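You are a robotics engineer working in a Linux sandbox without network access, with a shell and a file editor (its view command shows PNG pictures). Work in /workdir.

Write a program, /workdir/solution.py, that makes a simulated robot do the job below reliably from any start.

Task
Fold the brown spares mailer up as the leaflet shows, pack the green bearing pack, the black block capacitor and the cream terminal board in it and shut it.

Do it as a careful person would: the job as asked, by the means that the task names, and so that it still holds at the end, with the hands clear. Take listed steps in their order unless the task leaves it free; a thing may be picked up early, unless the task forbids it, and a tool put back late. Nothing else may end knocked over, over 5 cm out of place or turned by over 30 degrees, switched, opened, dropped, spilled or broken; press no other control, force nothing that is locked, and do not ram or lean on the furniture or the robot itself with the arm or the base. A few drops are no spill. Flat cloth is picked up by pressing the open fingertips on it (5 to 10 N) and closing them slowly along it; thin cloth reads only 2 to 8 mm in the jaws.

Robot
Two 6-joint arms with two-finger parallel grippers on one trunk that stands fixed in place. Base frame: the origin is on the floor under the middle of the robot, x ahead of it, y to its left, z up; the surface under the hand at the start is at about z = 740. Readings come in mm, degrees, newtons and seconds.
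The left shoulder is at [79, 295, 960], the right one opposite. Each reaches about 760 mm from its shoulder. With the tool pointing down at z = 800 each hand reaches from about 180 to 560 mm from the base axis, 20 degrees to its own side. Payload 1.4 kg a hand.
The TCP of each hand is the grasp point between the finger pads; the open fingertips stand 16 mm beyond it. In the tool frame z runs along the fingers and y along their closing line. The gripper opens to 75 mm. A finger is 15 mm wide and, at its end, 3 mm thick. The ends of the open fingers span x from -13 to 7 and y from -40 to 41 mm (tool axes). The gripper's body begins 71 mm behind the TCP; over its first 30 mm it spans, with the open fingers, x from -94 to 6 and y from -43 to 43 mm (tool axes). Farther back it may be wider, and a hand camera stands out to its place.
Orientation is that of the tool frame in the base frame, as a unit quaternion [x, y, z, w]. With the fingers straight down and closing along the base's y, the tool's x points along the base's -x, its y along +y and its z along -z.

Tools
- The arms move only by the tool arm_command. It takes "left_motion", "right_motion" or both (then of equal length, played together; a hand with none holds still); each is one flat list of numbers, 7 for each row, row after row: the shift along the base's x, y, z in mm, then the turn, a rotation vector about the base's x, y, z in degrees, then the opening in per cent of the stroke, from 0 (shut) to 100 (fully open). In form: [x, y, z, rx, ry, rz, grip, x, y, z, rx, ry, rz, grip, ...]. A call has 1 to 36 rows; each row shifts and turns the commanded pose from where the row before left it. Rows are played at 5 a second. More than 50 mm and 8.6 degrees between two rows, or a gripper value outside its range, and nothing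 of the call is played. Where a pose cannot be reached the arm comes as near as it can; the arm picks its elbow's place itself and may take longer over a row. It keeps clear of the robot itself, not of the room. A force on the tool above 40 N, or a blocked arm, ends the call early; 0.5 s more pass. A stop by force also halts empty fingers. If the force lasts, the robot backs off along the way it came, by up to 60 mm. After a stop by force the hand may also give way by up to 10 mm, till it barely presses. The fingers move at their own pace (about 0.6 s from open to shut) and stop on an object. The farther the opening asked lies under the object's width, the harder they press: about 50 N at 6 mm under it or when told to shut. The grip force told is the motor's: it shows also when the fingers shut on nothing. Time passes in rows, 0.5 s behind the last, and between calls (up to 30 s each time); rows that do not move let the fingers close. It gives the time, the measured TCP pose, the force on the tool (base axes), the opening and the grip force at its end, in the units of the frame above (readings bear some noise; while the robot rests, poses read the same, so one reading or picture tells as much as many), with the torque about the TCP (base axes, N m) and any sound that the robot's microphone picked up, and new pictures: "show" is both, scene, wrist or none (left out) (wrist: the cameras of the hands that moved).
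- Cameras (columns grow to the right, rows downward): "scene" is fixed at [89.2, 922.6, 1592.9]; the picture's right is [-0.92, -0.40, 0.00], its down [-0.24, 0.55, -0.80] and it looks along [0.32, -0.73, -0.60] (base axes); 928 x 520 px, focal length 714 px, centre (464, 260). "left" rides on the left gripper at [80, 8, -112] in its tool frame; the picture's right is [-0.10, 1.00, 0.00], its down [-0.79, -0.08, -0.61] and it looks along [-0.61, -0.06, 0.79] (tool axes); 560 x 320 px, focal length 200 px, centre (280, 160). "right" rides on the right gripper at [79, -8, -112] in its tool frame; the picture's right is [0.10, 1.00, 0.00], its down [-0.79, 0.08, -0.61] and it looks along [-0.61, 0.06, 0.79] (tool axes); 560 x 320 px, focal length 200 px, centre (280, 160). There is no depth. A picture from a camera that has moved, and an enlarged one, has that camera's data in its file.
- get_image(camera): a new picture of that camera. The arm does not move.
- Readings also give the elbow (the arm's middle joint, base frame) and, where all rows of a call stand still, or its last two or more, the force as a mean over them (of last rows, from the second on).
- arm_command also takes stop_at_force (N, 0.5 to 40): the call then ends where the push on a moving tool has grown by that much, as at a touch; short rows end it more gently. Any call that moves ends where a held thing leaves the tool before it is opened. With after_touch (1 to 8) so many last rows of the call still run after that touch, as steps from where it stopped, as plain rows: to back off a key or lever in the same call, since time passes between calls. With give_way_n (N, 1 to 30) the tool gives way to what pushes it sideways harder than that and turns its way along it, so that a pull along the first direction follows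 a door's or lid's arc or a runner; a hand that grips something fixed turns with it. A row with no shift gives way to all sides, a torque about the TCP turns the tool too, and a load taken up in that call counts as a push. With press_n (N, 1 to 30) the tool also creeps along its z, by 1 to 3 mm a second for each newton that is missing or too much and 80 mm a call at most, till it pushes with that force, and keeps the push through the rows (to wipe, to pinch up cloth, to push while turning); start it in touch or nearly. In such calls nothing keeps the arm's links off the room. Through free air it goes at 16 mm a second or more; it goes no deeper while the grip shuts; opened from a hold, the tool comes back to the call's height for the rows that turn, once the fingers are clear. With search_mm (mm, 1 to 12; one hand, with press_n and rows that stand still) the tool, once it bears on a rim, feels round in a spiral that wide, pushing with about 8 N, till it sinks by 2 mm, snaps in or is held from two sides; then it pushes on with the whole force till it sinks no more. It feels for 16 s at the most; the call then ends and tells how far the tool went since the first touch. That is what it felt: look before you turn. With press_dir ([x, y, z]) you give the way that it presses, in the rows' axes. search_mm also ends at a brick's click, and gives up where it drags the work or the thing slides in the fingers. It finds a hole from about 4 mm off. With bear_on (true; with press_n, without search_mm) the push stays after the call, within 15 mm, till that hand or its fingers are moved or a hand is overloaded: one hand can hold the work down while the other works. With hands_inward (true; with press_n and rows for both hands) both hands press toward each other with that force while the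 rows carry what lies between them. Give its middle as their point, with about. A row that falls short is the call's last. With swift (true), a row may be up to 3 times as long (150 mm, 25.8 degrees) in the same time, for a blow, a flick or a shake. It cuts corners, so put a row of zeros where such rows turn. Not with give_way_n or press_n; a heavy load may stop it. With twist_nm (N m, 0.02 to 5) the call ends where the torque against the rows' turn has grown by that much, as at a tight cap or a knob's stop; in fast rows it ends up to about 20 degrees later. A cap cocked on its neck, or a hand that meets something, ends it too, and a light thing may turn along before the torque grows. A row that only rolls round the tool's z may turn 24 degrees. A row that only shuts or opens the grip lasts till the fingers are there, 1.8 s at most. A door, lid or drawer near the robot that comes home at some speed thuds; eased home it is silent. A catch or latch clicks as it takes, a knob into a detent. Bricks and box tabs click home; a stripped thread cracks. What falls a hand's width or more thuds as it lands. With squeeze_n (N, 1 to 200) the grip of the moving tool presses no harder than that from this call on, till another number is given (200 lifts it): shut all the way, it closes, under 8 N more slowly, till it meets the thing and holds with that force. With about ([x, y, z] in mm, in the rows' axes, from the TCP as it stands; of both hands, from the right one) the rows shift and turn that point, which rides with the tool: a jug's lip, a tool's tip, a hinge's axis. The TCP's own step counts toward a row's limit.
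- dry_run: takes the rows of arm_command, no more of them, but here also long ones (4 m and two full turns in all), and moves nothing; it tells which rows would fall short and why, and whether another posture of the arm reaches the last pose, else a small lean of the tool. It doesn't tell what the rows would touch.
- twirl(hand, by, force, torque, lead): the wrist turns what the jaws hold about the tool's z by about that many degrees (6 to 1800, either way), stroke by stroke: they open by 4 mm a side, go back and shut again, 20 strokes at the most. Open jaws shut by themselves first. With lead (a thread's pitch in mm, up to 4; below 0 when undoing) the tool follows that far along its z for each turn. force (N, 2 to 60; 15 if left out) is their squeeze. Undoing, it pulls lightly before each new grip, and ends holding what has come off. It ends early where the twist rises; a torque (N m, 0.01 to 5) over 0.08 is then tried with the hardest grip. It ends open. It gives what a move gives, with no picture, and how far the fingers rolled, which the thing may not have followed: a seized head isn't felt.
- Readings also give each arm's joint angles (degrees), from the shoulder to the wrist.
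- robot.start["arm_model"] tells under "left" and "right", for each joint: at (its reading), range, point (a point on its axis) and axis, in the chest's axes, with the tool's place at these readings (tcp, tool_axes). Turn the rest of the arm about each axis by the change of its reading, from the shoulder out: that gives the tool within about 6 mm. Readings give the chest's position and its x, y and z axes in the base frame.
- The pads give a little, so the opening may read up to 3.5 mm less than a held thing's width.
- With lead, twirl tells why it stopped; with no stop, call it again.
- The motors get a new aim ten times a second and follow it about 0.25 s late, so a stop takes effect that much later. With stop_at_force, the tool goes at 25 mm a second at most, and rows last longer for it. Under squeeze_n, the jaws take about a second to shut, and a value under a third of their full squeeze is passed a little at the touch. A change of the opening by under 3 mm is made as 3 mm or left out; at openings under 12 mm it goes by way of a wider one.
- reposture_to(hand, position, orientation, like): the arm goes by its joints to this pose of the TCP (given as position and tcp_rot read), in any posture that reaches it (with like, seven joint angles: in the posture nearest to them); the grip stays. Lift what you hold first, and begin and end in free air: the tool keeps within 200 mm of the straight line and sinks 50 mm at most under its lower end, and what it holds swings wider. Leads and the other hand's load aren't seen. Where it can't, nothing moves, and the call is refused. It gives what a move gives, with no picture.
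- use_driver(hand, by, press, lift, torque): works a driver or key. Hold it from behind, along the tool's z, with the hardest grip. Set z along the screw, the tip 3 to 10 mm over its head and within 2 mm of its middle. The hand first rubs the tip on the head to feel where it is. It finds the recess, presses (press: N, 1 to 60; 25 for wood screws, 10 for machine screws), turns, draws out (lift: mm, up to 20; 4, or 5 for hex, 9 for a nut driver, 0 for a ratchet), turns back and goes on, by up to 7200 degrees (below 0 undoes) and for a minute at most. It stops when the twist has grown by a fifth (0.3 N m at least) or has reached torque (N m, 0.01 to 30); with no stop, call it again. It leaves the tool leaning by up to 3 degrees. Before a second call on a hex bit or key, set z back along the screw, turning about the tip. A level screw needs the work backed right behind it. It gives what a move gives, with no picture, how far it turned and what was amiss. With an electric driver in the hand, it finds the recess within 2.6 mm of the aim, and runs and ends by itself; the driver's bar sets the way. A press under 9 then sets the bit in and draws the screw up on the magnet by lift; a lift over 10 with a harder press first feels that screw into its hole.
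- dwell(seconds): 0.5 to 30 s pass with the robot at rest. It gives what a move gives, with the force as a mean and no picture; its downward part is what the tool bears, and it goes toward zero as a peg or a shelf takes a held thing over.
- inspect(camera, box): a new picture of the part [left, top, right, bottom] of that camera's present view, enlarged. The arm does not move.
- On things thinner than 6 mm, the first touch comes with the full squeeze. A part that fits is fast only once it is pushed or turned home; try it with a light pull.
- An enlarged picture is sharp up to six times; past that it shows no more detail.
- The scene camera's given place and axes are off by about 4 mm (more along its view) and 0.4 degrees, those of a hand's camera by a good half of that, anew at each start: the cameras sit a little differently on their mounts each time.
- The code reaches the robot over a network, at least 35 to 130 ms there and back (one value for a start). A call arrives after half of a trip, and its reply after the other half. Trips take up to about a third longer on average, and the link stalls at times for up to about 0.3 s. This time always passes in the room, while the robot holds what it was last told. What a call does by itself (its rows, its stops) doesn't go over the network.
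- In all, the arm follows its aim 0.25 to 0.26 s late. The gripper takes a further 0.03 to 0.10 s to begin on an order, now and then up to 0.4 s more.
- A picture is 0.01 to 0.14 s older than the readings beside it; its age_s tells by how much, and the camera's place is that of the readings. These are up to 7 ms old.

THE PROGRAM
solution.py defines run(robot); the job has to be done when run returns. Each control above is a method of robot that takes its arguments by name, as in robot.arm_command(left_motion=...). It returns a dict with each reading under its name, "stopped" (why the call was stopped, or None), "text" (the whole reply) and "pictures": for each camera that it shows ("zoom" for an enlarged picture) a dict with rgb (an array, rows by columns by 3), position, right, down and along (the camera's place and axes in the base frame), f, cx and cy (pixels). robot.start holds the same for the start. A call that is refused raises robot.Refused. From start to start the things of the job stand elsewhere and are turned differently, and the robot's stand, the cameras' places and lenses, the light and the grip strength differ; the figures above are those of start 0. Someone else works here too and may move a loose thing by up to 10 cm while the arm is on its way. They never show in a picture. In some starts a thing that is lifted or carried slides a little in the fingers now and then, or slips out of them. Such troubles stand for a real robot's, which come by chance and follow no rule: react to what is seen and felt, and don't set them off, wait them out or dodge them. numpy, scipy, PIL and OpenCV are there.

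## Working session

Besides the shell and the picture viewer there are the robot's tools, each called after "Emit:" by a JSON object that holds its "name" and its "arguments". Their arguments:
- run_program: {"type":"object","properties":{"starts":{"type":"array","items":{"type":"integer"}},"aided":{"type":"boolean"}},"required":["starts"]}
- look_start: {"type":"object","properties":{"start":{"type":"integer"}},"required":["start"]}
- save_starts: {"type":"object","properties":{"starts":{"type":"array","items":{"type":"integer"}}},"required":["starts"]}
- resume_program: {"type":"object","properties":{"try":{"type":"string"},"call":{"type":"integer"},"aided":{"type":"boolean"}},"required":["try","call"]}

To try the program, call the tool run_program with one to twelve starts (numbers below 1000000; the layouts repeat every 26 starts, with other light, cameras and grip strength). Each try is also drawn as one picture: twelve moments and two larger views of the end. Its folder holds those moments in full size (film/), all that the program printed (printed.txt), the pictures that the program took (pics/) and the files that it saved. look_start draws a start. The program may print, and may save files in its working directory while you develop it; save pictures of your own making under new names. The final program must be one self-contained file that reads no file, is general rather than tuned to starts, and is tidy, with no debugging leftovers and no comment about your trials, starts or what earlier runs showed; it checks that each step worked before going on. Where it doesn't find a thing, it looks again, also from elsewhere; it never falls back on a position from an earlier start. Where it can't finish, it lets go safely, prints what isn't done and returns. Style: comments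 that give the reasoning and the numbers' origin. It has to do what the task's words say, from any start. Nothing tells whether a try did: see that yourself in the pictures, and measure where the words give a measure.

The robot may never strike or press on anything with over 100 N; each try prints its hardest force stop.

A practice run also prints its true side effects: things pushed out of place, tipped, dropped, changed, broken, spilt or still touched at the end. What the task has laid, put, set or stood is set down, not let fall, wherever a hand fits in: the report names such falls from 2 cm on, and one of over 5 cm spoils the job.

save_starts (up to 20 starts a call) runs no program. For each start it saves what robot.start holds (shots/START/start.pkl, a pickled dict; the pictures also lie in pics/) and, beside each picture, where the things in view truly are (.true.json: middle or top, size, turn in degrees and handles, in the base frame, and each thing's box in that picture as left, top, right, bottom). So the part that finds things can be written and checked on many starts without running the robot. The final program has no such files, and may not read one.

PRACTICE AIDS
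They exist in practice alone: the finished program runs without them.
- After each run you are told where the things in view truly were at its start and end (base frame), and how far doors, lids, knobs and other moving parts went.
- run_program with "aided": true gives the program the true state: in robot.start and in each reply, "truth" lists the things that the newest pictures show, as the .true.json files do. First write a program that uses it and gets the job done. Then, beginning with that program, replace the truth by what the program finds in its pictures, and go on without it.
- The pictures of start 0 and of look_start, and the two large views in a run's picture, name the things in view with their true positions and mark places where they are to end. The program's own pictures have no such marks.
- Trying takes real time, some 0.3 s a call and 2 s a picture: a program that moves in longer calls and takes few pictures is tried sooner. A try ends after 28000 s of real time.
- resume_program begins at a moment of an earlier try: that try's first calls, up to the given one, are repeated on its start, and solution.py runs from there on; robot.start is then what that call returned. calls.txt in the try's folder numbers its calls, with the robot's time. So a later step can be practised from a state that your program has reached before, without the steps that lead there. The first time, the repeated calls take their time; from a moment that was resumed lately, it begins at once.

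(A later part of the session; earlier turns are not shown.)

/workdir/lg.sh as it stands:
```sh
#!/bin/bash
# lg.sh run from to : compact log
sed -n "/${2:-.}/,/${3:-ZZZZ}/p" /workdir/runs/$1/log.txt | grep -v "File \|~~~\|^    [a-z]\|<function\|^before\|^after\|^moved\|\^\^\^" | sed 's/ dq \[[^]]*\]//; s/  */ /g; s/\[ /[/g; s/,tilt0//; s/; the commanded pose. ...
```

```bash
cd /workdir; for s in 5 0 22 11; do echo "=== $s"; ./lg.sh 056_start$s 'CHECKPOINT wings' | cut -c1-200; done
```

```text
=== 5

CHECKPOINT wings call 347
[tuck pinched] c351 t749 box(421,-1,-88) lid-11 tuck32
 green [418.1 -3.7 752. ] yaw -177.0 in box [2.9 -3.1 12. ] -89 tilt 0
 black [415.1 43.3 753. ] yaw -177.0 in box [-44.2 -4.5 13. ] -89 tilt 0
 cream [418.1 -47.7 754. ] yaw -177.0 in box [46.9 -4.6 14. ] -89 tilt 0  l tip [13.9 79.6 186.6] miss [1.1 -1.9 -13. ] F [-0.7 1.6 -2.8] gap 4.9
[tuck folded] c353 t752 box(423,-2,-86) lid-15 tuck94
 cream [422.1 -49.7 754. ] yaw -177.0 in box [47.8 -4.3 14. ] -91 tilt 0  l tip [13.4 74.5 166.4] miss [1.6 1.6 1. ] F [0.7 -0.4 -3.1] gap 2.3
[look tuck] c358 t764 box(423,-2,-86) tuck54  share 0.82 (425,-2,-86) tuck50 lid-12 | d(2.0,-0.6,0.1) FW+3 lid+3 tuck-4 RFE-7 RBE-7 RIW-3 RLW+3 LFE-7 LBE-7 LIW-3
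CHECKPOINT flaps call 358
== flaps done, cpu 8
[31 113] c372 t781 box(423,-2,-86) BW91 lid24 tuck121  r tip [3.2 1.7 122.7] miss [-0. -10.8 0. ] F [0.5 0.5 -1.9] gap 49.8
[53] c379 t786 box(423,-2,-86) lid43  r tip [2. -15. 95.8] miss [1.9 -17.9 -15.5] F [-1.2 -0. -5.7] gap 50.5
[65] c384 t790 box(423,-2,-86) lid55  r tip [1.9 -21.8 81.9] miss [2.8 -16.8 -18.4] F [-0.8 -0.2 -4.9] gap 50.5
[shut] c386 t792 box(422,-3,-86) lid44 tuck114  r tip [-1.4 -10.2 75.6] miss [6.2 -49. -27.9] F [-2.5 -3.3 -13.3] gap 71.4
[look lid tuck] c391 t805 box(382,-12,-86) lid26 tuck72
 green [379.1 -15.7 752. ] yaw -175.0 in box [3.8 -3.3 12. ] -89 tilt 0
 black [374.1 32.3 753. ] yaw -175.0 in box [-44.5 -4.9 13. ] -89 tilt 0
 cream [382.1 -59.7 754. ] yaw -176.0 in box [47.9 -3.3 14. ] -90 tilt 0  share 0.87 (383,-12,-85) lid27 tuck73 | d(1.3,-0.5,0.6) FW+3 RFE-7 RBE-8 RIW-3 LFE-7 LBE-7 LIW-3
[look lid tuck] c394 t805 box(382,-12,-86)   share 0.86 (384,-12,-85) lid28 tuck73 | d(1.4,0.0,0.6) FW+4 RFE-8 RBE-7 RIW-3 LFE-7 LBE-7 LIW-3
RETRY ['lid']
CHECKPOINT retry394 call 394
[31 113] c407 t828 box(382,-12,-86) lid33 tuck117  r tip [4.2 0.9 123.9] miss [-0.9 -2. 2.5] F [0.5 1.4 -1.4] gap 49.8
[53] c413 t832 box(382,-12,-86) lid55 tuck114  r tip [4.5 -20.1 93.3] miss [-0.7 12.9 5.5] F [0.5 1.8 -1.6] gap 49.8
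[65] c416 t834 box(382,-12,-86) lid64  r tip [5.7 -24.3 78.3] miss [-2.4 12. 5.4] F [-0.4 3.5 -3.5] gap 49.8
[shut] c418 t837 box(382,-12,-86) lid91 tuck88  r tip [6.1 -28. 61.1] miss [-2.8 -5. 6.3] F [0.2 -1.3 -5.8] gap 71.8
[look lid tuck] c423 t850 box(382,-12,-86)   share 0.87 (383,-12,-86) lid92 tuck84 | d(1.2,-0.8,0.5) tuck-4 RFE-8 RBE-7 RIW-3 LFE-7 LBE-7 LIW-3
== shut done, cpu 12
=== 0

CHECKPOINT wings call 417
[tuck pinched] c420 t870 box(409,2,-85) tuck32
 green [407.7 -5.7 752. ] yaw -85.0 in box [7.9 -1.7 12. ] 0 tilt 0
 black [403.7 39.3 753. ] yaw -175.0 in box [-37.3 -1.8 13. ] -90 tilt 0
 cream [412.7 -48.7 754. ] yaw 4.0 in box [51.2 -0.5 14. ] 89 tilt 0  l tip [13.1 81.2 189.7] miss [2. -4.3 -16. ] F [-0.7 1.1 -2.9] gap 6.5
[tuck folded] c422 t873 box(409,1,-84) lid-19 tuck98  l tip [13.4 76.8 165.3] miss [1.6 -0.6 2.2] F [0.9 -1.7 -2.9] gap 2.1
[look tuck] c427 t885 box(408,0,-83) tuck57  share 0.80 (409,0,-83) tuck53 lid-10 | d(1.7,0.1,-0.5) FW+3 lid+9 tuck-3 RFE-7 RBE-8 RWT-4 RIW-5 LFE-7 LIW-4
CHECKPOINT flaps call 427
== flaps done, cpu 11
[31 113] c441 t902 box(408,0,-83) BW91 lid18 tuck118  r tip [3.9 6.6 123.1] miss [-0.4 -21.2 -1.3] F [0.1 -0.7 -2. ] gap 50.4
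[53] c448 t908 box(401,-1,-83) lid37 tuck123
 green [399.7 -8.7 752. ] yaw -84.0 in box [7.8 -2. 12. ] -1 tilt 0
 black [394.7 37.3 753. ] yaw -174.0 in box [-38.4 -1.3 13. ] -91 tilt 0
 cream [405.7 -51.7 754. ] yaw 5.0 in box [51.2 -1.3 14. ] 88 tilt 0  r tip [3.1 -13. 96.6] miss [3.3 -20.5 -16.3] F [-0. -1.5 -3.3] gap 50.4
[65] c453 t912 box(399,-1,-83) lid48  r tip [3.4 -21.3 84.5] miss [4.6 -17.8 -21. ] F [-0.6 -0. -4.9] gap 50.6
[shut] c455 t914 box(399,-1,-83) lid32 tuck102  r tip [2.5 -12.2 79.5] miss [5.8 -47.5 -31.8] F [-3.4 -1.6 -16.8] gap 72.7
[look lid tuck] c460 t928 box(359,-14,-83) lid20 tuck72
 green [358.7 -21.7 752. ] yaw -83.0 in box [7.9 -1. 12. ] 0 tilt 0
 black [352.7 24.3 753. ] yaw -173.0 in box [-38.4 -1.3 13. ] -90 tilt 0
 cream [365.7 -64.7 754. ] yaw 6.0 in box [51.5 0.7 14. ] 89 tilt 0  share 0.87 (360,-13,-83) lid20 tuck72 | d(1.2,0.3,-0.1) FW+4 RFE-7 RBE-8 RWT-4 RIW-5 LFE-7 LIW-4
[look lid tuck] c463 t928 box(359,-14,-83)   share 0.88 (359,-14,-83) lid21 tuck75 | d(0.4,0.2,-0.2) FW+5 tuck+3 RFE-7 RBE-8 RWT-4 RIW-5 LFE-7 LIW-5
RETRY ['lid']
CHECKPOINT retry463 call 463
[31 113] c477 t951 box(359,-14,-83) lid26 tuck116  r tip [4. 2.6 126.4] miss [-0.9 -6.6 -0.2] F [-0.3 1.8 -4.4] gap 50.1
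[53] c483 t956 box(359,-14,-83) lid50  r tip [3.7 -19.8 95.7] miss [-0.3 0.5 -2.9] F [-0.5 2. -4.5] gap 50.2
[65] c487 t958 box(359,-14,-83) lid66 tuck112  r tip [4.3 -27.9 75.7] miss [-0.6 6.5 1.9] F [-0.6 3.2 -4.9] gap 50.1
[shut] c489 t961 box(357,-14,-83) lid91 tuck88  r tip [7. -28.5 59.7] miss [-3.7 -11.3 3.3] F [-0.5 -1.9 -6.6] gap 70.1
[look lid tuck] c494 t974 box(357,-14,-83)   share 0.84 (357,-15,-84) lid91 tuck85 | d(0.6,-1.4,-0.6) FW+6 tuck-3 RFE-7 RBE-8 RWT-4 RIW-5 LFE-7 LIW-5
== shut done, cpu 11
=== 22

CHECKPOINT wings call 363
[tuck pinched] c366 t774 box(421,-2,-85) lid-9 tuck38
 green [414.2 45.6 752. ] yaw -85.0 in box [-48.4 -2.8 12. ] 0 tilt 0
 black [417.2 -0.4 753. ] yaw 5.0 in box [-2.3 -3.8 13. ] 90 tilt 0
 cream [418.2 -39.4 754. ] yaw 5.0 in box [36.6 -6.2 14. ] 90 tilt 0  l tip [14.2 76.5 184.3] miss [0.8 -1.6 -10.3] F [-0.9 1.3 -2.8] gap 2.0
[tuck folded] c368 t777 box(420,-2,-85) lid-15 tuck94  l tip [14.3 74.8 166.2] miss [0.8 1.4 1.2] F [-0.2 1.2 -3.4] gap 2.0
[look tuck] c373 t789 box(419,-2,-85) tuck54  share 0.86 (421,-3,-84) tuck50 lid-10 | d(2.2,-0.6,0.5) lid+5 tuck-4 RFE-8 RBE-7 LBE-10 LIW-6
CHECKPOINT flaps call 373
== flaps done, cpu 8
[31 113] c387 t807 box(419,-2,-85) BW91 lid14 tuck116  r tip [3. 9.9 124.4] miss [0.9 -24.6 -6.3] F [-0.4 -0.6 -3.6] gap 50.2
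[53] c394 t813 box(412,-3,-85) lid30
 green [406.2 45.6 752. ] yaw -86.0 in box [-49.3 -1.7 12. ] -1 tilt 0
 black [408.2 -0.4 753. ] yaw 5.0 in box [-3.3 -3.7 13. ] 90 tilt 0
 cream [409.2 -40.4 754. ] yaw 5.0 in box [36.6 -6.2 14. ] 90 tilt 0  r tip [2.6 -10.2 101.3] miss [5.1 -23.4 -21.1] F [-1.4 0.3 -6.9] gap 50.4
[65] c399 t817 box(412,-3,-85) lid43 tuck118  r tip [2.3 -18.2 85.3] miss [7.4 -21.1 -22.1] F [-0.4 -0.9 -5.2] gap 50.4
[shut] c401 t820 box(412,-3,-85) lid29 RIW98 tuck91  r tip [-0.3 -12.6 78.4] miss [10.6 -47.2 -30.7] F [-2.9 -1.9 -16.1] gap 72.4
 !! 403 stopped in row 9 (right hand): the held thing left the tool
[look lid tuck] c409 t836 box(371,-14,-86) lid19 tuck68
 green [366.2 34.6 752. ] yaw -87.0 in box [-49.2 -1.6 12. ] -1 tilt 0
 black [368.2 -11.4 753. ] yaw 4.0 in box [-3.2 -2.8 13. ] 90 tilt 0
 cream [368.2 -51.4 754. ] yaw 4.0 in box [36.7 -5.6 14. ] 90 tilt 0  share 0.87 (372,-14,-86) lid20 tuck73 | d(0.9,0.3,0.3) FW+4 tuck+4 RFE-8 RBE-8 LBE-10 LIW-6
[look lid tuck] c412 t836 box(371,-14,-86)   share 0.91 (372,-13,-86) lid22 tuck66 | d(1.2,1.2,0.4) FW+4 lid+3 RFE-7 RBE-7 LBE-11 LIW-5
RETRY ['lid']
CHECKPOINT retry412 call 412
[31 113] c423 t856 box(371,-14,-86) lid26 tuck116  r tip [3.8 1.6 125.2] miss [-0.7 -6.7 0.8] F [-0. 1.4 -3.3] gap 49.8
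[53] c428 t860 box(371,-14,-86) lid48 tuck118  r tip [3. -18.8 95.3] miss [0.4 -2.9 -2.7] F [-0.1 0.9 -2.9] gap 50.0
[65] c432 t863 box(371,-14,-86) lid65 tuck115  r tip [3.2 -27. 74. ] miss [0.4 1.8 1.4] F [-0.9 2.9 -6.2] gap 50.2
[shut] c434 t866 box(371,-14,-86) lid78 tuck99  r tip [4.7 -35.5 68.7] miss [-1.3 -8.2 -5.9] F [-1.6 -0.4 -11.9] gap 72.2
[look lid tuck] c439 t879 box(371,-14,-86)   share 0.80 (372,-13,-86) lid91 tuck102 | d(1.0,1.1,0.4) lid+13 tuck+3 RFE-8 RBE-7 LBE-10 LOW+3 LIW-5
== shut done, cpu 11
=== 11

CHECKPOINT wings call 362
[tuck pinched] c366 t754 box(428,-12,-87) lid-19 tuck34
 green [419.9 28.4 752. ] yaw 3.0 in box [-40.4 -5.9 12. ] 90 tilt 0
 black [422.9 -17.6 753. ] yaw -177.0 in box [5.7 -5.3 13. ] -90 tilt 0
 cream [424.9 -56.6 754. ] yaw -178.0 in box [44.8 -5.4 14. ] -91 tilt 0  l tip [15.1 95.3 176.2] miss [-0.1 3. -8.2] F [-0.8 1.6 -2.9] gap 2.0
[tuck folded] c368 t756 box(427,-12,-88) lid-16 tuck94  l tip [14.8 76.1 164.3] miss [0.2 0. 3.2] F [1.1 -2.4 -1.9] gap 2.0
[look tuck] c373 t768 box(427,-12,-87) tuck54  share 0.91 (429,-11,-87) tuck51 lid-16 | d(1.9,0.5,-0.4) tuck-3 RFE-9 RBE-6 RIW-5 LFE+3 LBE-7 LWT+5
CHECKPOINT flaps call 373
== flaps done, cpu 8
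[31 113] c387 t786 box(427,-12,-87) BW91 lid16 tuck118  r tip [2.5 9.6 123.6] miss [0.9 -17.8 0.1] F [0.7 -0.8 -0.9] gap 50.2
[53] c394 t792 box(418,-14,-88) lid36 tuck123
 green [410.9 26.4 752. ] yaw 3.0 in box [-40.2 -5.6 12. ] 91 tilt 0
 black [413.9 -18.6 753. ] yaw -177.0 in box [4.9 -4.2 13. ] -89 tilt 0
 cream [414.9 -58.6 754. ] yaw -178.0 in box [44.9 -4.6 14. ] -90 tilt 0  r tip [2.1 -14.8 95.3] miss [2.4 -18.1 -15.2] F [-0.5 -1.1 -4.1] gap 50.2
[65] c399 t795 box(417,-14,-88) lid48  r tip [1.5 -21.8 80.8] miss [3.4 -16.7 -17.3] F [-0.9 -0.2 -5.6] gap 50.5
[shut] c401 t798 box(417,-14,-88) lid33 tuck105  r tip [-0.8 -13.8 76. ] miss [5.9 -45.3 -28.3] F [-3.9 -1.6 -17.3] gap 72.2
 !! 403 stopped in row 9 (right hand): the held thing left the tool
[look lid tuck] c409 t814 box(382,-21,-88) lid23 tuck73
 green [374.9 20.4 752. ] yaw 2.0 in box [-41.2 -5.6 12. ] 90 tilt 0
 black [377.9 -26.6 753. ] yaw -177.0 in box [5.9 -4.2 13. ] -89 tilt 0
 cream [379.9 -65.6 754. ] yaw -178.0 in box [44.9 -3.6 14. ] -90 tilt 0  share 0.81 (382,-20,-88) lid24 tuck74 | d(0.2,0.8,-0.3) FW+4 RFE-9 RBE-7 RIW-5 LBE-7 LWT+4
[look lid tuck] c412 t814 box(382,-21,-88)   share 0.80 (382,-19,-89) lid24 tuck95 | d(0.6,1.4,-0.7) tuck+22 RFE-9 RBE-6 RIW-5 LFE+3 LBE-7 LWT+5
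RETRY ['lid']
CHECKPOINT retry412 call 412
[53 116] c423 t834 box(382,-21,-88) lid38 tuck125  r tip [-3.4 -4.8 97.2] miss [6.9 -25.5 -18.2] F [-0.3 -0.8 -2.3] gap 50.2
 !! 425 stopped in row 2 (right hand): the held thing left the tool
 !! 427 stopped in row 1 (right hand): the held thing left the tool
[31 113] c431 t843 box(369,-33,-89) lid14 tuck117
 green [361.9 7.4 752. ] yaw 2.0 in box [-40.1 -6.3 12. ] 91 tilt 0
 black [363.9 -38.6 753. ] yaw -178.0 in box [5.9 -5.1 13. ] -89 tilt 0
 cream [364.9 -77.6 754. ] yaw -178.0 in box [44.9 -4.8 14. ] -89 tilt 0  r tip [8.4 2.8 124.4] miss [-4.6 -13.8 4. ] F [0.1 -0.7 0.2] gap 50.2
[53] c438 t848 box(367,-33,-90) lid37 tuck125  r tip [7.2 -18.1 93.2] miss [-3.3 -14.8 -6.1] F [-0.4 -2.6 -1.3] gap 50.2
[65] c442 t852 box(367,-32,-90) lid50  r tip [6.3 -24.2 78.7] miss [-2.4 -14.2 -10.4] F [-0.6 -2.3 -2.7] gap 50.5
[shut] c444 t854 box(367,-32,-90) lid33 tuck108  r tip [1.9 -15.5 76.5] miss [2. -43.5 -24.8] F [-4.9 -2.1 -18.3] gap 70.8
 !! 446 heard: thud, thud, thud
[look lid tuck] c451 t869 box(538,-80,-99,tilt96) 
 green [426.9 -9.6 25. ] yaw 30.0 in box [-51.8 -120.6 -715. ] 129 tilt 90
 black [415.9 -53.6 10. ] yaw 118.0 in box [-6.6 -124.6 -730. ] -143 tilt 0
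 cream [520.9 -163.6 18. ] yaw 102.0 in box [85.6 -3.7 -722. ] -159 tilt 90  share 0.02 (272,-267,-89) lid90 tuck84 | d(-265.4,-187.2,10.1) lid+57 tuck-24 RFE-9 RBE-6 RIW-5 LFE+3 LBE-7 LWT+4
[look lid tuck] c454 t869 box(538,-80,-99,tilt96)   share 0.11 (272,-168,-90) lid90 tuck90 | d(-266.4,-88.2,8.8) lid+57 tuck-18 RFE-9 RBE-6 RIW-5 LFE+3 LBE-7 LWT+4
[look lid tuck] c458 t880 box(538,-80,-99,tilt96)   share 0.00 (174,-19,-89) lid90 tuck90 | d(-363.4,60.4,10.3) lid+57 tuck-18 RFE-9 RBE-6 RIW-5 LFE+3 LBE-7 LWT+4
[look lid tuck] c462 t884 box(538,-80,-99,tilt96)   share 0.00 (262,-59,-103) lid90 tuck90 | d(-275.4,20.4,-3.7) lid+57 tuck-18 RFE-9 RBE-6 RIW-5 LFE+3 LBE-7 LWT+4
Traceback (most recent call last):
<run_path>.Stuck: the mailer was lost from sight

[failed] c465 t884 box(538,-80,-99,tilt96)   r tip [169.5 68.8 260.5] miss [2.2 1.5 1.4] F [0.5 -0.1 2. ] gap 74.5
```

```bash
cd /workdir; ls runs | tail -30; ./lg.sh 055_start9 'CHECKPOINT wings' | cut -c1-200; ls runs/056_start5 | tr '\n' ' '
```

```text
049_start18
050_start18
051_start18
052_start18
053_start0
053_start18
053_start3
053_start6
054_start11
054_start18
054_start3
054_start5
055_start0
055_start11
055_start18
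055_start3
055_start5
055_start9
056_start0
056_start1
056_start11
056_start12
056_start15
056_start18
056_start2
056_start22
056_start4
056_start5
056_start6
056_start8

CHECKPOINT wings call 329
 !! 334 stopped in row 7 (left hand): the held thing left the tool
[tuck pinched] c336 t723 box(415,1,-95) BW89 lid2 tuck35
 green [415.5 40.6 752. ] yaw -5.0 in box [-39.8 -3.5 12. ] 90 tilt 0
 black [413.5 -5.4 754. ] yaw 174.0 in box [6.2 -1.5 14. ] -91 tilt 0
 cream [406.5 -44.4 755. ] yaw 174.0 in box [45.6 -5. 15. ] -91 tilt 0  l tip [13.4 61.9 187.3] miss [1.6 -1.9 -12. ] F [-0.5 1.4 -2.3] gap 2.1
[tuck folded] c338 t726 box(415,1,-95,tilt1) lid-9 tuck90  l tip [13.1 75.4 168.6] miss [1.9 0.8 -1.2] F [0.4 0.2 -3.6] gap 2.1
[look tuck] c343 t738 box(414,-0,-94) tuck52  share 0.80 (417,-1,-94) tuck54 lid-3 | d(2.2,-0.2,0.5) lid+6 RFE-6 RIW-4 LFE-8
CHECKPOINT flaps call 343
== flaps done, cpu 14
[31 113] c357 t754 box(414,-0,-94) BW91 lid27 tuck117  r tip [4.4 0.7 123.9] miss [-1.4 -7.5 -0.1] F [0. 1.4 -3.4] gap 50.2
[53] c364 t759 box(414,-0,-94) lid50  r tip [2.7 -20.3 92.5] miss [0.1 -8. -5.7] F [-0.6 0.1 -3.7] gap 50.4
[65] c368 t762 box(414,-0,-94) lid64 tuck115  r tip [3.8 -26.4 75.2] miss [-0.1 -2.6 -1. ] F [0. 0.2 -2.4] gap 50.4
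[shut] c370 t765 box(414,-0,-94) lid91 tuck88  r tip [4.6 -38.3 57.5] miss [-1.2 -10.2 2.4] F [-0.1 -1.6 -7.5] gap 71.8
[look lid tuck] c375 t778 box(414,-0,-94)   share 0.88 (416,0,-93) lid97 tuck132 | d(1.5,0.7,0.5) lid+6 tuck+44 RFE-6 RIW-4 LFE-8
== shut done, cpu 5
back.pkl calls.txt ears.pkl film film.png flaps.pkl log.txt look094.pkl look111.pkl look128.pkl look140.pkl look147.pkl look162.pkl look175.pkl look192.pkl look205.pkl look220.pkl look246.pkl look266.pkl look286.pkl look301.pkl look321.pkl look335.pkl look347.pkl look358.pkl look391.pkl look394.pkl look423.pkl packed.pkl pics placed.pkl printed.txt prised.pkl retry394.pkl s1.pkl s2.pkl solution.py spotb017.pkl spotb020.pkl spotb024.pkl spotb028.pkl spotb288.pkl spotb297.pkl spotc028.pkl spotc030.pkl spotc045.pkl spotc047.pkl spotc056.pkl spotc303.pkl spotc317.pkl spotg017.pkl spotg268.pkl spotg282.pkl survey017.pkl walls.pkl wing.pkl wings.pkl z030.jpg z047.jpg z056.jpg z094.jpg z111.jpg z120.jpg z122.jpg z128.jpg z140.jpg z147.jpg z162.jpg z175.jpg z192.jpg z205.jpg z220.jpg z238.jpg z246.jpg z258.jpg z266.jpg z268.jpg z282.jpg z286.jpg z288.jpg z297.jpg z301.jpg z303.jpg z317.jpg z321.jpg z330.jpg z335.jpg z342.jpg z347.jpg z351.jpg z353.jpg z358.jpg z372.jpg z379.jpg z384.jpg z386.jpg z391.jpg z394.jpg z407.jpg z413.jpg z416.jpg z418.jpg z423.jpg 
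```

```bash
cd /workdir; cat > tmp/mont.py <<'E'
import sys,cv2,numpy as np
run=sys.argv[1]; I=[cv2.imread(f'runs/{run}/z{int(n):03d}.jpg') for n in sys.argv[3:]]
cols=int(sys.argv[2])
T=[]
for i in I:
    for k in range(0,i.shape[1],560): T.append(i[:,k:k+560])
while len(T)%cols: T.append(np.zeros_like(T[0]))
cv2.imwrite('tmp/m.png',np.vstack([np.hstack(T[i:i+cols]) for i in range(0,len(T),cols)]))
E
python3 tmp/mont.py 056_start5 3 358 372 379 384 386 407 413
```

```text
(no output)
```

View /workdir/tmp/m.png

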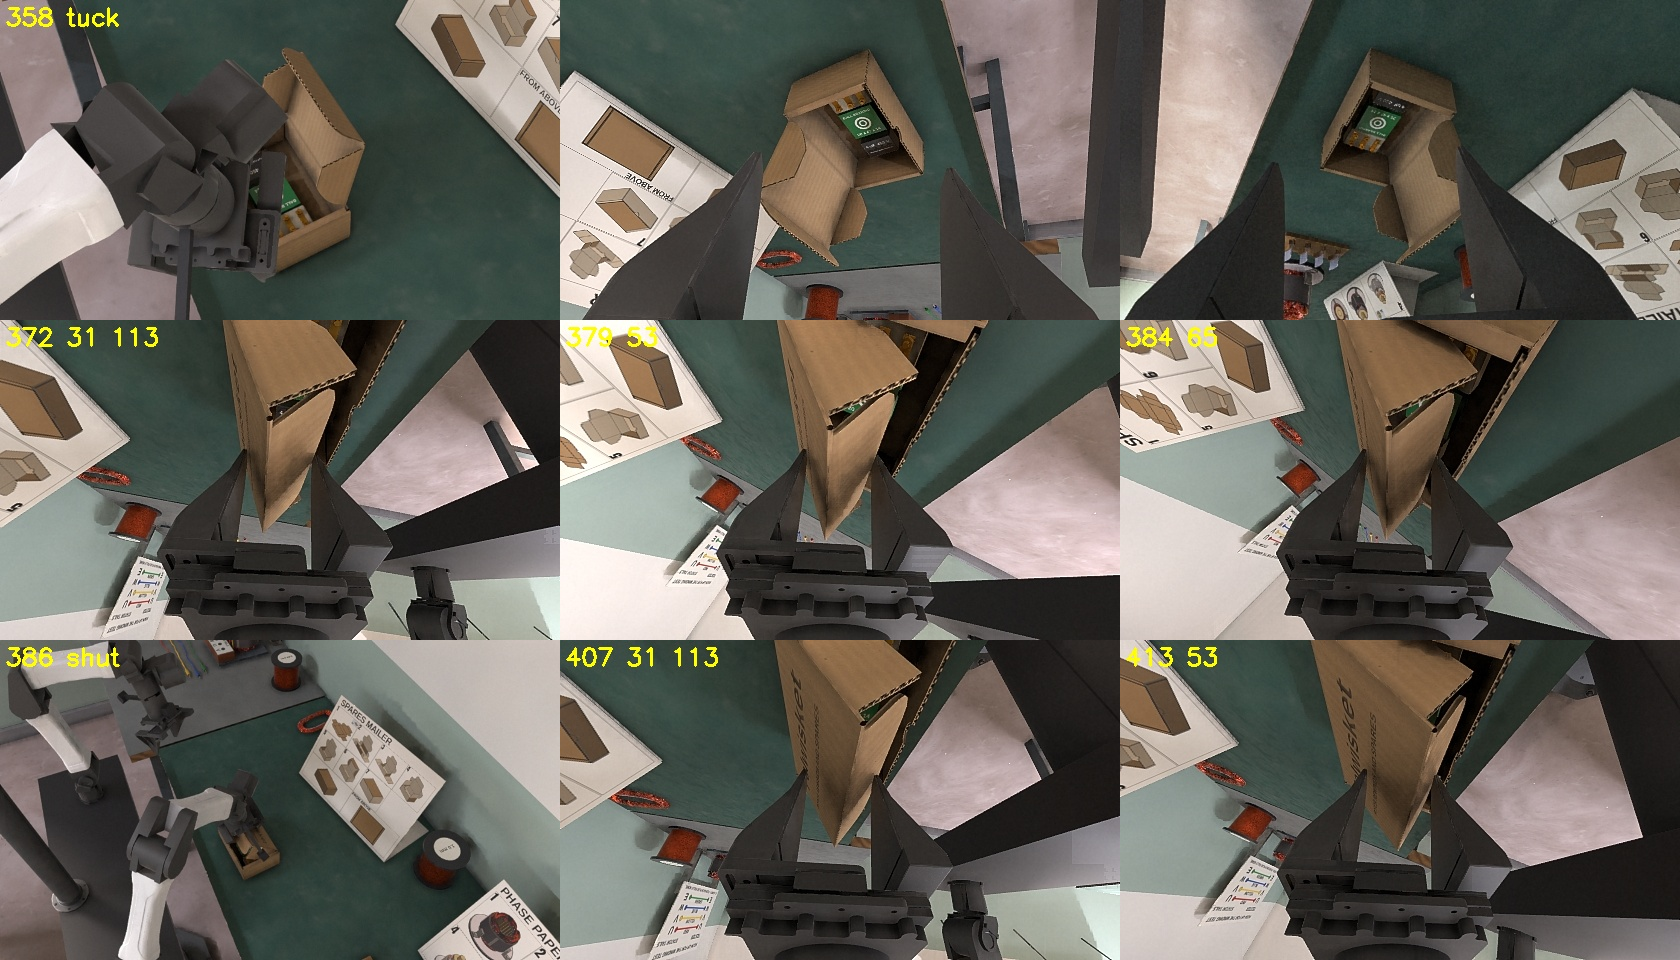

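```bash
cd /workdir; ./lg.sh 056_start22 'CHECKPOINT s2' 'CHECKPOINT wings' | cut -c1-180; cat mock/sim.py | head -150; cat t/mock.py t/m1.py
```

```text
CHECKPOINT s2 call 278
== sides done, cpu 21
 spot black block capacitor 1.62 [597. 325.] 273
 err [6.8 -1.6] -178.0
 grip miss [-2.2 1.1 -0.2] lean 20
 opening 46.2 47.0
 hang 0.029697676685373153
 spot black block capacitor 1.05 [408. 0.] 3
 err [-0.2 1.4] 0.0
[look ] c298 t643 box(408,-2,-86) FW89
 black [408.2 -1.4 753. ] yaw 3.0 in box [-1. 0.1 13. ] 89 tilt 0  share 0.88 (410,-2,-86) lid-10 | d(1.7,0.2,0.1) RFE-7 RBE-4 LBE-7 LIW-4
 spot green bearing pack 1.74 [516. 369.] 9
 err [-0.2 -1.6] 2.0
 grip miss [-0.3 -0.6 -1. ] lean 20
 opening 49.6 50.0
 hang -0.7074481000073547
 spot green bearing pack 0.70 [406. 34.] 3
[look ] c316 t672 box(408,-2,-86) 
 green [405.2 46.6 752. ] yaw -88.0 in box [-49.1 0.4 12. ] -2 tilt 0  share 0.90 (410,-2,-86) lid-12 | d(2.2,0.5,-0.2) RFE-7 RBE-5 LBE-8 LIW-4
 spot cream terminal board 1.62 [509. -333.] 174
 err [1.8 1.4] -2.0
 grip miss [-0.1 0.1 0.7] lean 20
 opening 55.2 56.0
 hang -1.3456680051119747
 spot cream terminal board 0.75 [426. -34.] 6
[look ] c337 t709 box(408,-2,-86) 
 cream [409.2 -39.4 754. ] yaw 5.0 in box [37. -1.6 14. ] 91 tilt 0  share 0.88 (410,-2,-86) lid-12 | d(2.0,0.4,0.1) RFE-8 RBE-6 LBE-8 LIW-4
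== pack done, cpu 12
CHECKPOINT packed call 337
[wing pinched] c346 t726 box(408,-2,-86) lid-12 RLW158  r tip [27.4 62.8 118.5] miss [0.7 4.5 -3.9] F [-0.9 1.2 -1. ] gap 26.4
[look RLW] c351 t738 box(409,-2,-86) RIW99 RLW93  share 0.88 (410,-2,-86) RLW93 lid-12 | d(1.3,0.6,-0.1) RFE-8 RBE-6 LBE-9 LIW-6 LLW-3
[wing pinched] c358 t754 box(408,-1,-86) LLW159 RWT82  l tip [27.9 63.4 118.9] miss [0.4 3.7 -4.2] F [-0.9 0.9 -1.1] gap 25.6
[look LLW] c363 t766 box(409,-1,-86) LLW94  share 0.85 (410,-1,-86) LLW92 lid-11 | d(0.7,-0.0,0.2) RFE-8 RBE-6 LBE-9 LIW-5
CHECKPOINT wings call 363
# my own rough physics stand-in (development only): checks paths for reach, collisions and jams
import mujoco,numpy as np,pickle,cv2,sys
from scipy.spatial.transform import Rotation as Rot
from scipy.spatial import ConvexHull
exec(open('/workdir/exp/base.py').read().split('class Rig')[0]); exec(open('/workdir/exp/kin.py').read())
CAL18={'left':([0.15,1.34,-0.84,-4.78,1.45,-2.22],[-22.5,-1.44,5.5]),'right':([-0.84,-0.01,0.63,1.57,0.31,0.26],[5.5,4.16,0.71])}
S=lambda v:' '.join('%.6g'%x for x in np.ravel(v))
def box(x0,x1,y0,y1): return [(x0,y0),(x1,y0),(x1,y1),(x0,y1)]
def panels():
    P={'base':(None,None,None,0,[box(-79.2,79.2,-56.5,56.5)]+[box(s*79.2,s*84,a,b) for s in(1,-1) for a,b in((-56.5,-41.4),(-17.8,17.8),(41.4,56.5))]+[box(s*84,s*88.4,-56.5,56.5) for s in(1,-1)]),
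       'front wall':('base',(0,-56.5),(-1,0),170,[box(-85,85,-114.3,-56.5)]),'back wall':('base',(0,56.5),(1,0),170,[box(-85,85,56.5,114.5)]),
       'lid':('back wall',(0,114.5),(1,0),154,[box(-77,77,114.5,224)]),'tuck':('lid',(0,224),(1,0),145,[[(-72.3,224),(72.3,224),(72.3,254),(65.9,269.6),(50.3,276),(-50.3,276),(-65.9,269.6),(-72.3,254)]])}
    for s,n in((1,'right '),(-1,'left ')):
        m=lambda L,t=1:[(s*x,t*y) for x,y in L]
        ear=[(85,60),(133.3,60),(137.3,64),(137.3,96.4),(112.5,110.4),(85,112.4)]
        P[n+'front ear']=('front wall',(s*85,-80),(0,-s),52,[m(ear,-1)]); P[n+'back ear']=('back wall',(s*85,80),(0,-s),52,[m(ear)])
        P[n+'outer wall']=('base',(s*88.4,0),(0,-s),116,[m(box(88.4,146.3,-57.9,57.9))]); P[n+'wall top']=(n+'outer wall',(s*146.3,0),(0,-s),106,[m(box(146.3,153.1,-54,54))])
        P[n+'inner wall']=(n+'wall top',(s*153.1,0),(0,-s),108,[m([(153.1,-54),(209,-50.8),(209,50.8),(153.1,54)])]+[m([(209,19),(212,21),(212,38.5),(209,40.5)],t) for t in(1,-1)])
        P[n+'lid wing']=('lid',(s*77,170),(0,-s),100,[m([(77,117.3),(85,118.8),(93,122.5),(101,128.5),(109,138),(125.8,163.5),(125.8,200.5),(77,217.5)])])
    return P
SEC=[(16,-8,2.5),(-15,-32,7),(-43,-61,19),(-53,-95,23),(-64,-95,24)]
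class Refused(Exception): pass
class Mock:
    Refused=Refused
    def __init__(s,blank=(400,0,-90),edge=335,items=(),cal=CAL18,start=18,K=1.1,mu=.85,angles={},mt=.9,rigid=False):
        R={'front wall':89.5,'back wall':89,**{a+b:v for a in('left ','right ') for b,v in(('front ear',89.5),('back ear',89.5),('outer wall',89.6),('wall top',86),('inner wall',94))}} if rigid else {}; angles=R|angles
        st=pickle.load(open(f'/workdir/shots/{start}/start.pkl','rb')); s.cal=cal; s.edge=edge; s.K={h:Kin(st,h) for h in cal}; s.P=panels(); s.V={}; A=[]
        def mesh(name,V,ex,mass=0):
            V=np.array(V,float)/1000; s.V[name]=V; A.append(f'<mesh name="{name}" vertex="{S(V)}"/>'); return f'<geom name="{name}" type="mesh" mesh="{name}" mass="{mass}" {ex}/>'
        def blk(x,y,z): return [(a,b,c) for a in x for b in y for c in z]
        def cyl(a,b,r):
            a,b=np.array(a,float),np.array(b,float); Q=tool(b-a,[.3,.9,.1]); return [e+r*(Q[:,0]*np.cos(t)+Q[:,1]*np.sin(t)) for e in(a,b) for t in np.arange(10)*np.pi/5]
        X=mesh('table',blk((edge,1000),(-800,800),(715,740)),f'friction="{mt}" contype="1" conaffinity="30"')
        X+=mesh('stand',blk((-60,170),(-450,450),(800,870)),'contype="32" conaffinity="14"')
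        def panel(n):
            par,pv,ax,L,G=s.P[n]; x=f'<body name="{n}"'+(f' pos="{S([blank[0]/1e3,blank[1]/1e3,.7415])}" euler="0 0 {blank[2]}"><freejoint name="base"/>' if not par else f'><joint name="{n}" pos="{S([pv[0]/1e3,pv[1]/1e3,0])}" axis="{S([*ax,0])}" range="-100 172" stiffness="{K*L/1e3}" damping="{L*4e-5}" armature="2e-5"/>')
            for i,g in enumerate(G): x+=mesh(f'{n}#{i}',[(a,b,z) for a,b in g for z in(-1.5,1.5)],'friction=".5" contype="2" conaffinity="31"',ConvexHull(g).volume*5e-7)
            return x+''.join(panel(c) for c in s.P if s.P[c][0]==n)+'</body>'
        X+=panel('base'); s.items=[]
        for n,sz,(x,y,yaw) in items:
            s.items.append((n,sz)); X+=f'<body name="{n}" pos="{S([x/1e3,y/1e3,.743+sz[2]/2e3])}" euler="0 0 {yaw}"><freejoint/>'+mesh(n,blk(*[(-v/2,v/2) for v in sz]),'friction=".6" contype="16" conaffinity="31"',.05)+'</body>'
        act=''
        for h,bit in(('left',4),('right',8)):
            k=s.K[h]; ex=f'friction="{mu}" contype="{bit}" conaffinity="{31-bit}"'; T=lambda V:[k.p0+k.R0@v for v in np.array(V,float)]; pt=k.pt; w=k.p0+k.R0@[-44.5,0,-166]
            geo=[[],[cyl(pt[1],pt[2],32)],[cyl(pt[2],pt[3],30)],[cyl(pt[3]-k.ax[3]*38,pt[3]+k.ax[3]*38,34),cyl(pt[3]+(pt[4]-w),pt[4],25),cyl(w+unit(pt[4]-w)*32,w+unit(pt[4]-w)*95,30)],[cyl(w+k.R0[:,2]*20,w-k.R0[:,2]*28,30)],
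                 [T(blk((-97,4),(-40,40),(-88,-64))),T(cyl((-44.5,0,-88),(-44.5,0,-145),29)),T(blk((-17,72),(-5,5),(-126,-116))),T([(83+a,b,-118+c) for a,c in((16,0),(-16,0),(0,16),(0,-16)) for b in(-20,20)])]]
            for j in range(6):
                X+=f'<body name="{h}{j}" gravcomp="1"'+(f' pos="{S(np.array(cal[h][1])/1e3)}"' if j==0 else '')+f'><inertial pos="{S(pt[min(j+1,5)]/1e3)}" mass=".3" diaginertia=".001 .001 .001"/><joint name="{h}{j}" pos="{S(pt[j]/1e3)}" axis="{S(k.ax[j])}" damping="{[9,9,7,1.2,1,.8][j]}" armature=".02" frictionloss="{[.42,1.9,1.05,.15,.13,.12][j]}" solimpfriction=".999 .9999 .001" solreffriction=".004 1"/>'
                X+=''.join(mesh(f'{h} {["","upper","fore","wrist","motor","body"][j]}#{i}' if j<5 else f'{h} {["body","motor5","stalk","camera"][i]}',g,ex) for i,g in enumerate(geo[j]))
                act+=f'<position joint="{h}{j}" kp="{[80,80,80,10,10,10][j]}"/>'
            for f in(1,-1):
                X+=f'<body gravcomp="1"><inertial pos="{S(k.p0/1e3)}" mass=".03" diaginertia="1e-5 1e-5 1e-5"/><joint name="{h}f{f}" type="slide" axis="{S(k.R0[:,1]*f)}" range="0 .0375" armature="1" damping="150"/>'
                for i in range(4): X+=mesh(f'{h} {"tip" if i==0 else "finger"}#{f}{i}',T([(x,f*y,z) for z,xb,t in SEC[i:i+2] for x in(5,xb) for y in(0,t)]),ex)
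                X+='</body>'
            X+='</body>'*6; act+=f'<position joint="{h}f1" kp="30000" forcerange="-100 100"/>'
        ex=''.join(f'<exclude body1="{a} outer wall" body2="{b} wall"/>' for a in('left','right') for b in('front','back'))
        eq=''.join(f'<joint joint1="{h}f1" joint2="{h}f-1" solref=".004 1"/>' for h in cal)+''.join(f'<joint joint1="{n}" polycoef="{np.radians(v)} 0 0 0 0" solref=".004 1" solimp=".99 .999 .001"/>' for n,v in R.items())
        s.m=m=mujoco.MjModel.from_xml_string(f'<mujoco><option timestep=".002" integrator="implicitfast" cone="elliptic" impratio="20"/><default><geom solref=".004 1" solimp=".99 .999 .001"/></default><asset>{"".join(A)}</asset><worldbody>{X}</worldbody><equality>{eq}</equality><actuator>{act}</actuator></mujoco>')
        s.d=d=mujoco.MjData(m); s.H=[n for n in s.P if n!='base']; s.hq=np.array([m.joint(n).qposadr[0] for n in s.H]); s.aq={h:m.joint(h+'0').qposadr[0] for h in cal}
        s.hj=np.array([m.joint(n).id for n in s.H]); s.M=np.array([s.P[n][3]*K/1e3 for n in s.H]); s.rest=np.array([angles.get(n,0.) for n in s.H],float); s.hi=s.rest/.57+12; s.lo=s.rest-12; s.crept=s.rest*.1; d.qpos[s.hq]=np.radians(s.rest)
        s.qc={h:s.K[h].q0.copy() for h in cal}; s.cmd={h:s.K[h].fk(s.qc[h]) for h in cal}; s.g={h:75. for h in cal}; s.gs=dict(s.g); s.sq={h:50 for h in cal}
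        for h in cal: d.qpos[s.aq[h]:s.aq[h]+6]=np.radians(cal[h][0]); d.qpos[s.aq[h]+6:s.aq[h]+8]=.0375
        s.trace=None; s.film=[]; s.hits={}; s.n=0; s.run(.3,s.qc); s.start=dict(st)|s.read()
    def run(s,T,q1):
        m,d=s.m,s.d; q0=dict(s.qc); n=int(round(T/.02)); f=np.zeros(6)
        for i in range(1,n+1):
            for a,h in enumerate(('left','right')):
                d.ctrl[7*a:7*a+6]=np.radians(q0[h]+(q1[h]-q0[h])*i/n+s.cal[h][0]-s.K[h].q0+[0,.25,-.05,.15,0,0])
                s.gs[h]+=np.clip(s.g[h]-s.gs[h],-2.5,2.5); d.ctrl[7*a+6]=(s.gs[h]-(3 if s.gs[h]==0 else 0))/2e3; m.actuator_forcerange[7*a+6]=[-2*min(50,s.sq[h]),100]
            t=np.degrees(d.qpos[s.hq]); up=np.maximum(0,t-s.hi); dn=np.maximum(0,s.lo-t); cr=np.where(np.abs(t-s.rest)>12,np.maximum(0,.2*np.abs(t-s.rest)-s.crept),0)*.02/7; s.crept+=cr
            s.rest+=.57*(up-dn)+np.sign(t-s.rest)*cr; s.hi+=up-dn; s.lo=np.where(dn>0,s.lo-dn,np.where(up+cr>0,np.minimum(s.rest-12,t),s.lo)); m.qpos_spring[s.hq]=np.radians(s.rest); m.jnt_stiffness[s.hj]=s.M*(1+s.hi/1000)/np.radians(np.maximum(np.maximum(18,7+.43*s.hi),np.abs(t-s.rest)))
            mujoco.mj_step(m,d,10)
            if i%2==0:
                F={}
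                for c in range(d.ncon):
                    a,b=sorted(m.geom(int(g)).name.split('#')[0] for g in d.contact[c].geom)
                    if any(x.split()[-1] in('tip','finger','body','motor','motor5','stalk','camera','wrist','fore','upper') for x in(a,b)): mujoco.mj_contactForce(m,d,c,f); F[a,b]=F.get((a,b),0)+f[0]
                for k,v in F.items(): s.hits[k]=max(s.hits.get(k,0),v)
        if s.trace=='lid':
            o=[]
            for c in range(d.ncon):
                N=[m.geom(int(g)).name.split('#')[0] for g in d.contact[c].geom]
                if 'table' in N or not any(n in('lid','tuck','left lid wing','right lid wing') for n in N): continue
                n=[n for n in N if n in('lid','tuck','left lid wing','right lid wing')][0]; b=d.body(n); B=b.xmat.reshape(3,3); mujoco.mj_contactForce(m,d,c,f); Fw=d.contact[c].frame.reshape(3,3).T@f[:3]*(1 if N[1]==n else -1)
                if f[0]>.05: o.append(f"{n}/{[x for x in N if x!=n][0]} at {B.T@(d.contact[c].pos-b.xpos)*1e3} F {B.T@Fw}")
            print('    f%d'%len(s.film),'lid %.0f tuck %.0f gap %.1f'%(*(np.degrees(d.qpos[m.joint(n).qposadr[0]]) for n in('lid','tuck')),d.qpos[s.aq['right']+6]*2e3),*o)
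        elif s.trace:
            h=s.trace; a=s.aq[h]; p,R=s.K[h].fk(np.degrees(d.qpos[a:a+6])+s.K[h].q0); b=d.body('base'); B=b.xmat.reshape(3,3)
            print('    f%d'%len(s.film),B.T@(p+R[:,2]*16+s.cal[h][1]-b.xpos*1e3)+[0,0,1.5],' '.join(f'{a}/{b} {v:.0f}' for (a,b),v in F.items()).replace('right ','R').replace('left ','L'))
        s.qc=dict(q1); s.film.append((s.n,d.qpos.copy()))
    def read(s):
        d=s.d; r={'t':d.time,'stopped':None,'text':'t: 0'}
        for h in s.K:
            a=s.aq[h]; q=np.degrees(d.qpos[a:a+6])+s.K[h].q0-s.cal[h][0]; p,R=s.K[h].fk(q)
            r|={h+'_position':p.round(1),h+'_tcp_rot':Rot.from_matrix(R).as_quat(),h+'_joint angles':np.insert(q,2,0).round(1),h+'_finger_gap':round(d.qpos[a+6]*2e3,1),h+'_wrist_force':np.zeros(3),h+'_grip_force':abs(d.actuator_force[6+7*(h=='right')])/2}
        def body(n): b=d.body(n); R=b.xmat.reshape(3,3); return {'centre':b.xpos*1e3,'yaw':np.degrees(np.arctan2(R[1,0],R[0,0])),'tilt':np.degrees(np.arccos(min(1,R[2,2])))}
        r['truth']=[{'name':'brown spares mailer'}|body('base')]+[{'name':'brown spares mailer '+n,'now':np.degrees(d.qpos[i])} for n,i in zip(s.H,s.hq)]+[{'name':n,'size':sz}|body(n) for n,sz in s.items]
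        return r
    def arm_command(s,left_motion=None,right_motion=None,squeeze_n=None,**k):
        M={h:np.reshape(v,(-1,7)) for h,v in(('left',left_motion),('right',right_motion)) if v is not None}; s.n+=1
        for h,v in M.items():
            if len(v)>36 or np.linalg.norm(v[:,:3],axis=1).max()>50 or np.linalg.norm(v[:,3:6],axis=1).max()>8.6: raise Refused('row too long')
            if squeeze_n: s.sq[h]=squeeze_n
        for i in range(len(next(iter(M.values())))):
            q=dict(s.qc)
            for h,v in M.items():
                s.cmd[h]=(s.cmd[h][0]+v[i,:3],rv(v[i,3:6])@s.cmd[h][1]); q[h],e=s.K[h].ik(*s.cmd[h],q[h]); s.g[h]=v[i,6]*.75
                if e>1: print('MOCK: row short',h,e)
            s.run(.2,q)
        s.run(.5,s.qc); return s.read()
    def dwell(s,seconds): s.n+=1; s.run(seconds,s.qc); return s.read()
    def get_image(s,**k): s.n+=1; return s.read()
    def report(s):
        o=', '.join(f"{a}/{b} {v:.0f}".replace('right ','R').replace('left ','L') for (a,b),v in sorted(s.hits.items()) if v>.25); s.hits={}; return o
    def draw(s,qpos,eye,at,W=400,H=300,f=620):
        d=mujoco.MjData(s.m); d.qpos[:]=qpos; mujoco.mj_kinematics(s.m,d); al=unit(np.subtract(at,eye)); rt=unit(np.cross(al,[0,0,1.])); C=np.c_[rt,np.cross(al,rt),al]
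        im=np.full((H,W,3),200,'u1'); Z=np.zeros((H,W),'f4'); uu,vv=np.meshgrid((np.arange(W)-W/2)/f,(np.arange(H)-H/2)/f)
        for n,V in s.V.items():
            b=s.m.geom(n).bodyid[0]; X=((V@d.xmat[b].reshape(3,3).T+d.xpos[b])*1e3)
            if n=='table': X[:,1]=np.clip(X[:,1],at[1]-300,at[1]+300); X[:,0]=np.clip(X[:,0],0,at[0]+300)
            X=(X-eye)@C
            if X[:,2].min()<40 or any(w in n for w in('upper','fore','wrist','motor','stand')): continue
            col=np.array((90,110,60) if n=='table' else (110,160,210) if n.split('#')[0] in s.P else (170,110,110) if n[:5]=='left ' else (120,120,170) if n[:5]=='right' else (60,220,60)); h=ConvexHull(X); uv=X[:,:2]/X[:,2:]*f+[W/2,H/2]
            for t,e in zip(h.simplices,h.equations):
                if e[3]<=0: continue
                k=np.zeros((H,W),'u1'); cv2.fillConvexPoly(k,np.round(uv[t]*16).astype('i4'),1,8,4); k=np.nonzero(k); z=np.minimum(-(e[0]*uu[k]+e[1]*vv[k]+e[2])/e[3],1/X[t,2].min()); w=z>Z[k]; k=(k[0][w],k[1][w]); Z[k]=z[w]; im[k]=col*(.7+.4*(e[:3]@unit([-.4,-.7,-.5])))
        return im
    def sheet(s,idx,eye,at,name='/workdir/tmp/m.png',cols=3):
        I=[cv2.putText(s.draw(s.film[i][1],np.array(eye,float),at),f'{i} c{s.film[i][0]}',(3,14),0,.5,(0,0,0)) for i in idx]; I+=[I[0]*0]*(-len(I)%cols)
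        cv2.imwrite(name,np.vstack([np.hstack(I[i:i+cols]) for i in range(0,len(I),cols)]))
def mockjob(robot):
    job=Job.__new__(Job); rb=Counted(robot); Rig.__init__(job, rb); job.parts=[]
    for a in job.arms: a.offset=np.array(robot.cal[a.name][0]); a.shift=np.array(robot.cal[a.name][1])
    SAG[:]=0; PLAY[:]=0
    job.box=true_box(job)
    def look(job,*a,**k): job.stand_by(); job.box=true_box(job); tell(job,'look'); print('    hits',robot.report())
    Job.look=look
    def pr(job,arm,tag='',pic=()): probe(job,arm,tag+' f%d'%len(robot.film)) if job.play() is None else 0; print('    hits',robot.report())
    Job.probe=pr
    global save,print
    save=lambda *a:None; print=builtins.print
    job.stand_by()
    return job
def run(robot):
    job=mockjob(robot); robot.sq['left']=12; robot.trace=None
    job.fold({"back wall": (27, 19)}, job.lift_lid, job.left)
```

```bash
cd /workdir; ls runs/056_start5/pics | tail -40 | tr '\n' ' '; sed -n '384,388p' runs/056_start5/calls.txt | cut -c1-300; grep -n "\[shut\]" -A1 runs/056_start5/log.txt
```

```text
394_zoom.json 394_zoom.png 395_zoom.json 395_zoom.png 396_zoom.json 396_zoom.png 410_right.json 410_right.png 417_right.json 417_right.png 422_right.json 422_right.png 425_scene.json 425_scene.png 428_zoom.json 428_zoom.png 429_zoom.json 429_zoom.png 430_zoom.json 430_zoom.png 431_scene.json 431_scene.png 432_right.json 432_right.png 433_left.json 433_left.png 446_right.json 446_right.png 452_right.json 452_right.png 455_right.json 455_right.png 457_scene.json 457_scene.png 460_zoom.json 460_zoom.png 461_zoom.json 461_zoom.png 462_zoom.json 462_zoom.png 384 789.6 s get_image
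385 792.2 s arm_command
386 792.3 s get_image
387 800.9 s dwell
388 805.4 s arm_command
221:[shut] c386 t792 box(422,-3,-86,tilt0) lid44 tuck114
222-      r tip [ -1.4 -10.2  75.6] miss [  6.2 -49.  -27.9] F [ -2.5  -3.3 -13.3] dq [ 0.5  2.   1.7  5.8 -5.7  2. ] gap 71.4
--
238:[shut] c418 t837 box(382,-12,-86,tilt0) lid91 tuck88
239-      r tip [  6.1 -28.   61.1] miss [-2.8 -5.   6.3] F [ 0.2 -1.3 -5.8] dq [ 0.1 -0.8 -0.2  1.1 -1.3  0.7] gap 71.8
```

```bash
cd /workdir; python3 -c "
import cv2,numpy as np
I=[cv2.resize(cv2.imread(f'runs/056_start5/pics/{n}_scene.png')[y:y+200,x:x+220],None,fx=3.5,fy=3.5,interpolation=cv2.INTER_CUBIC) for n,x,y in((425,300,220),(457,280,220))]
cv2.imwrite('tmp/m.png',np.hstack(I))"
```

```text
(no output)
```

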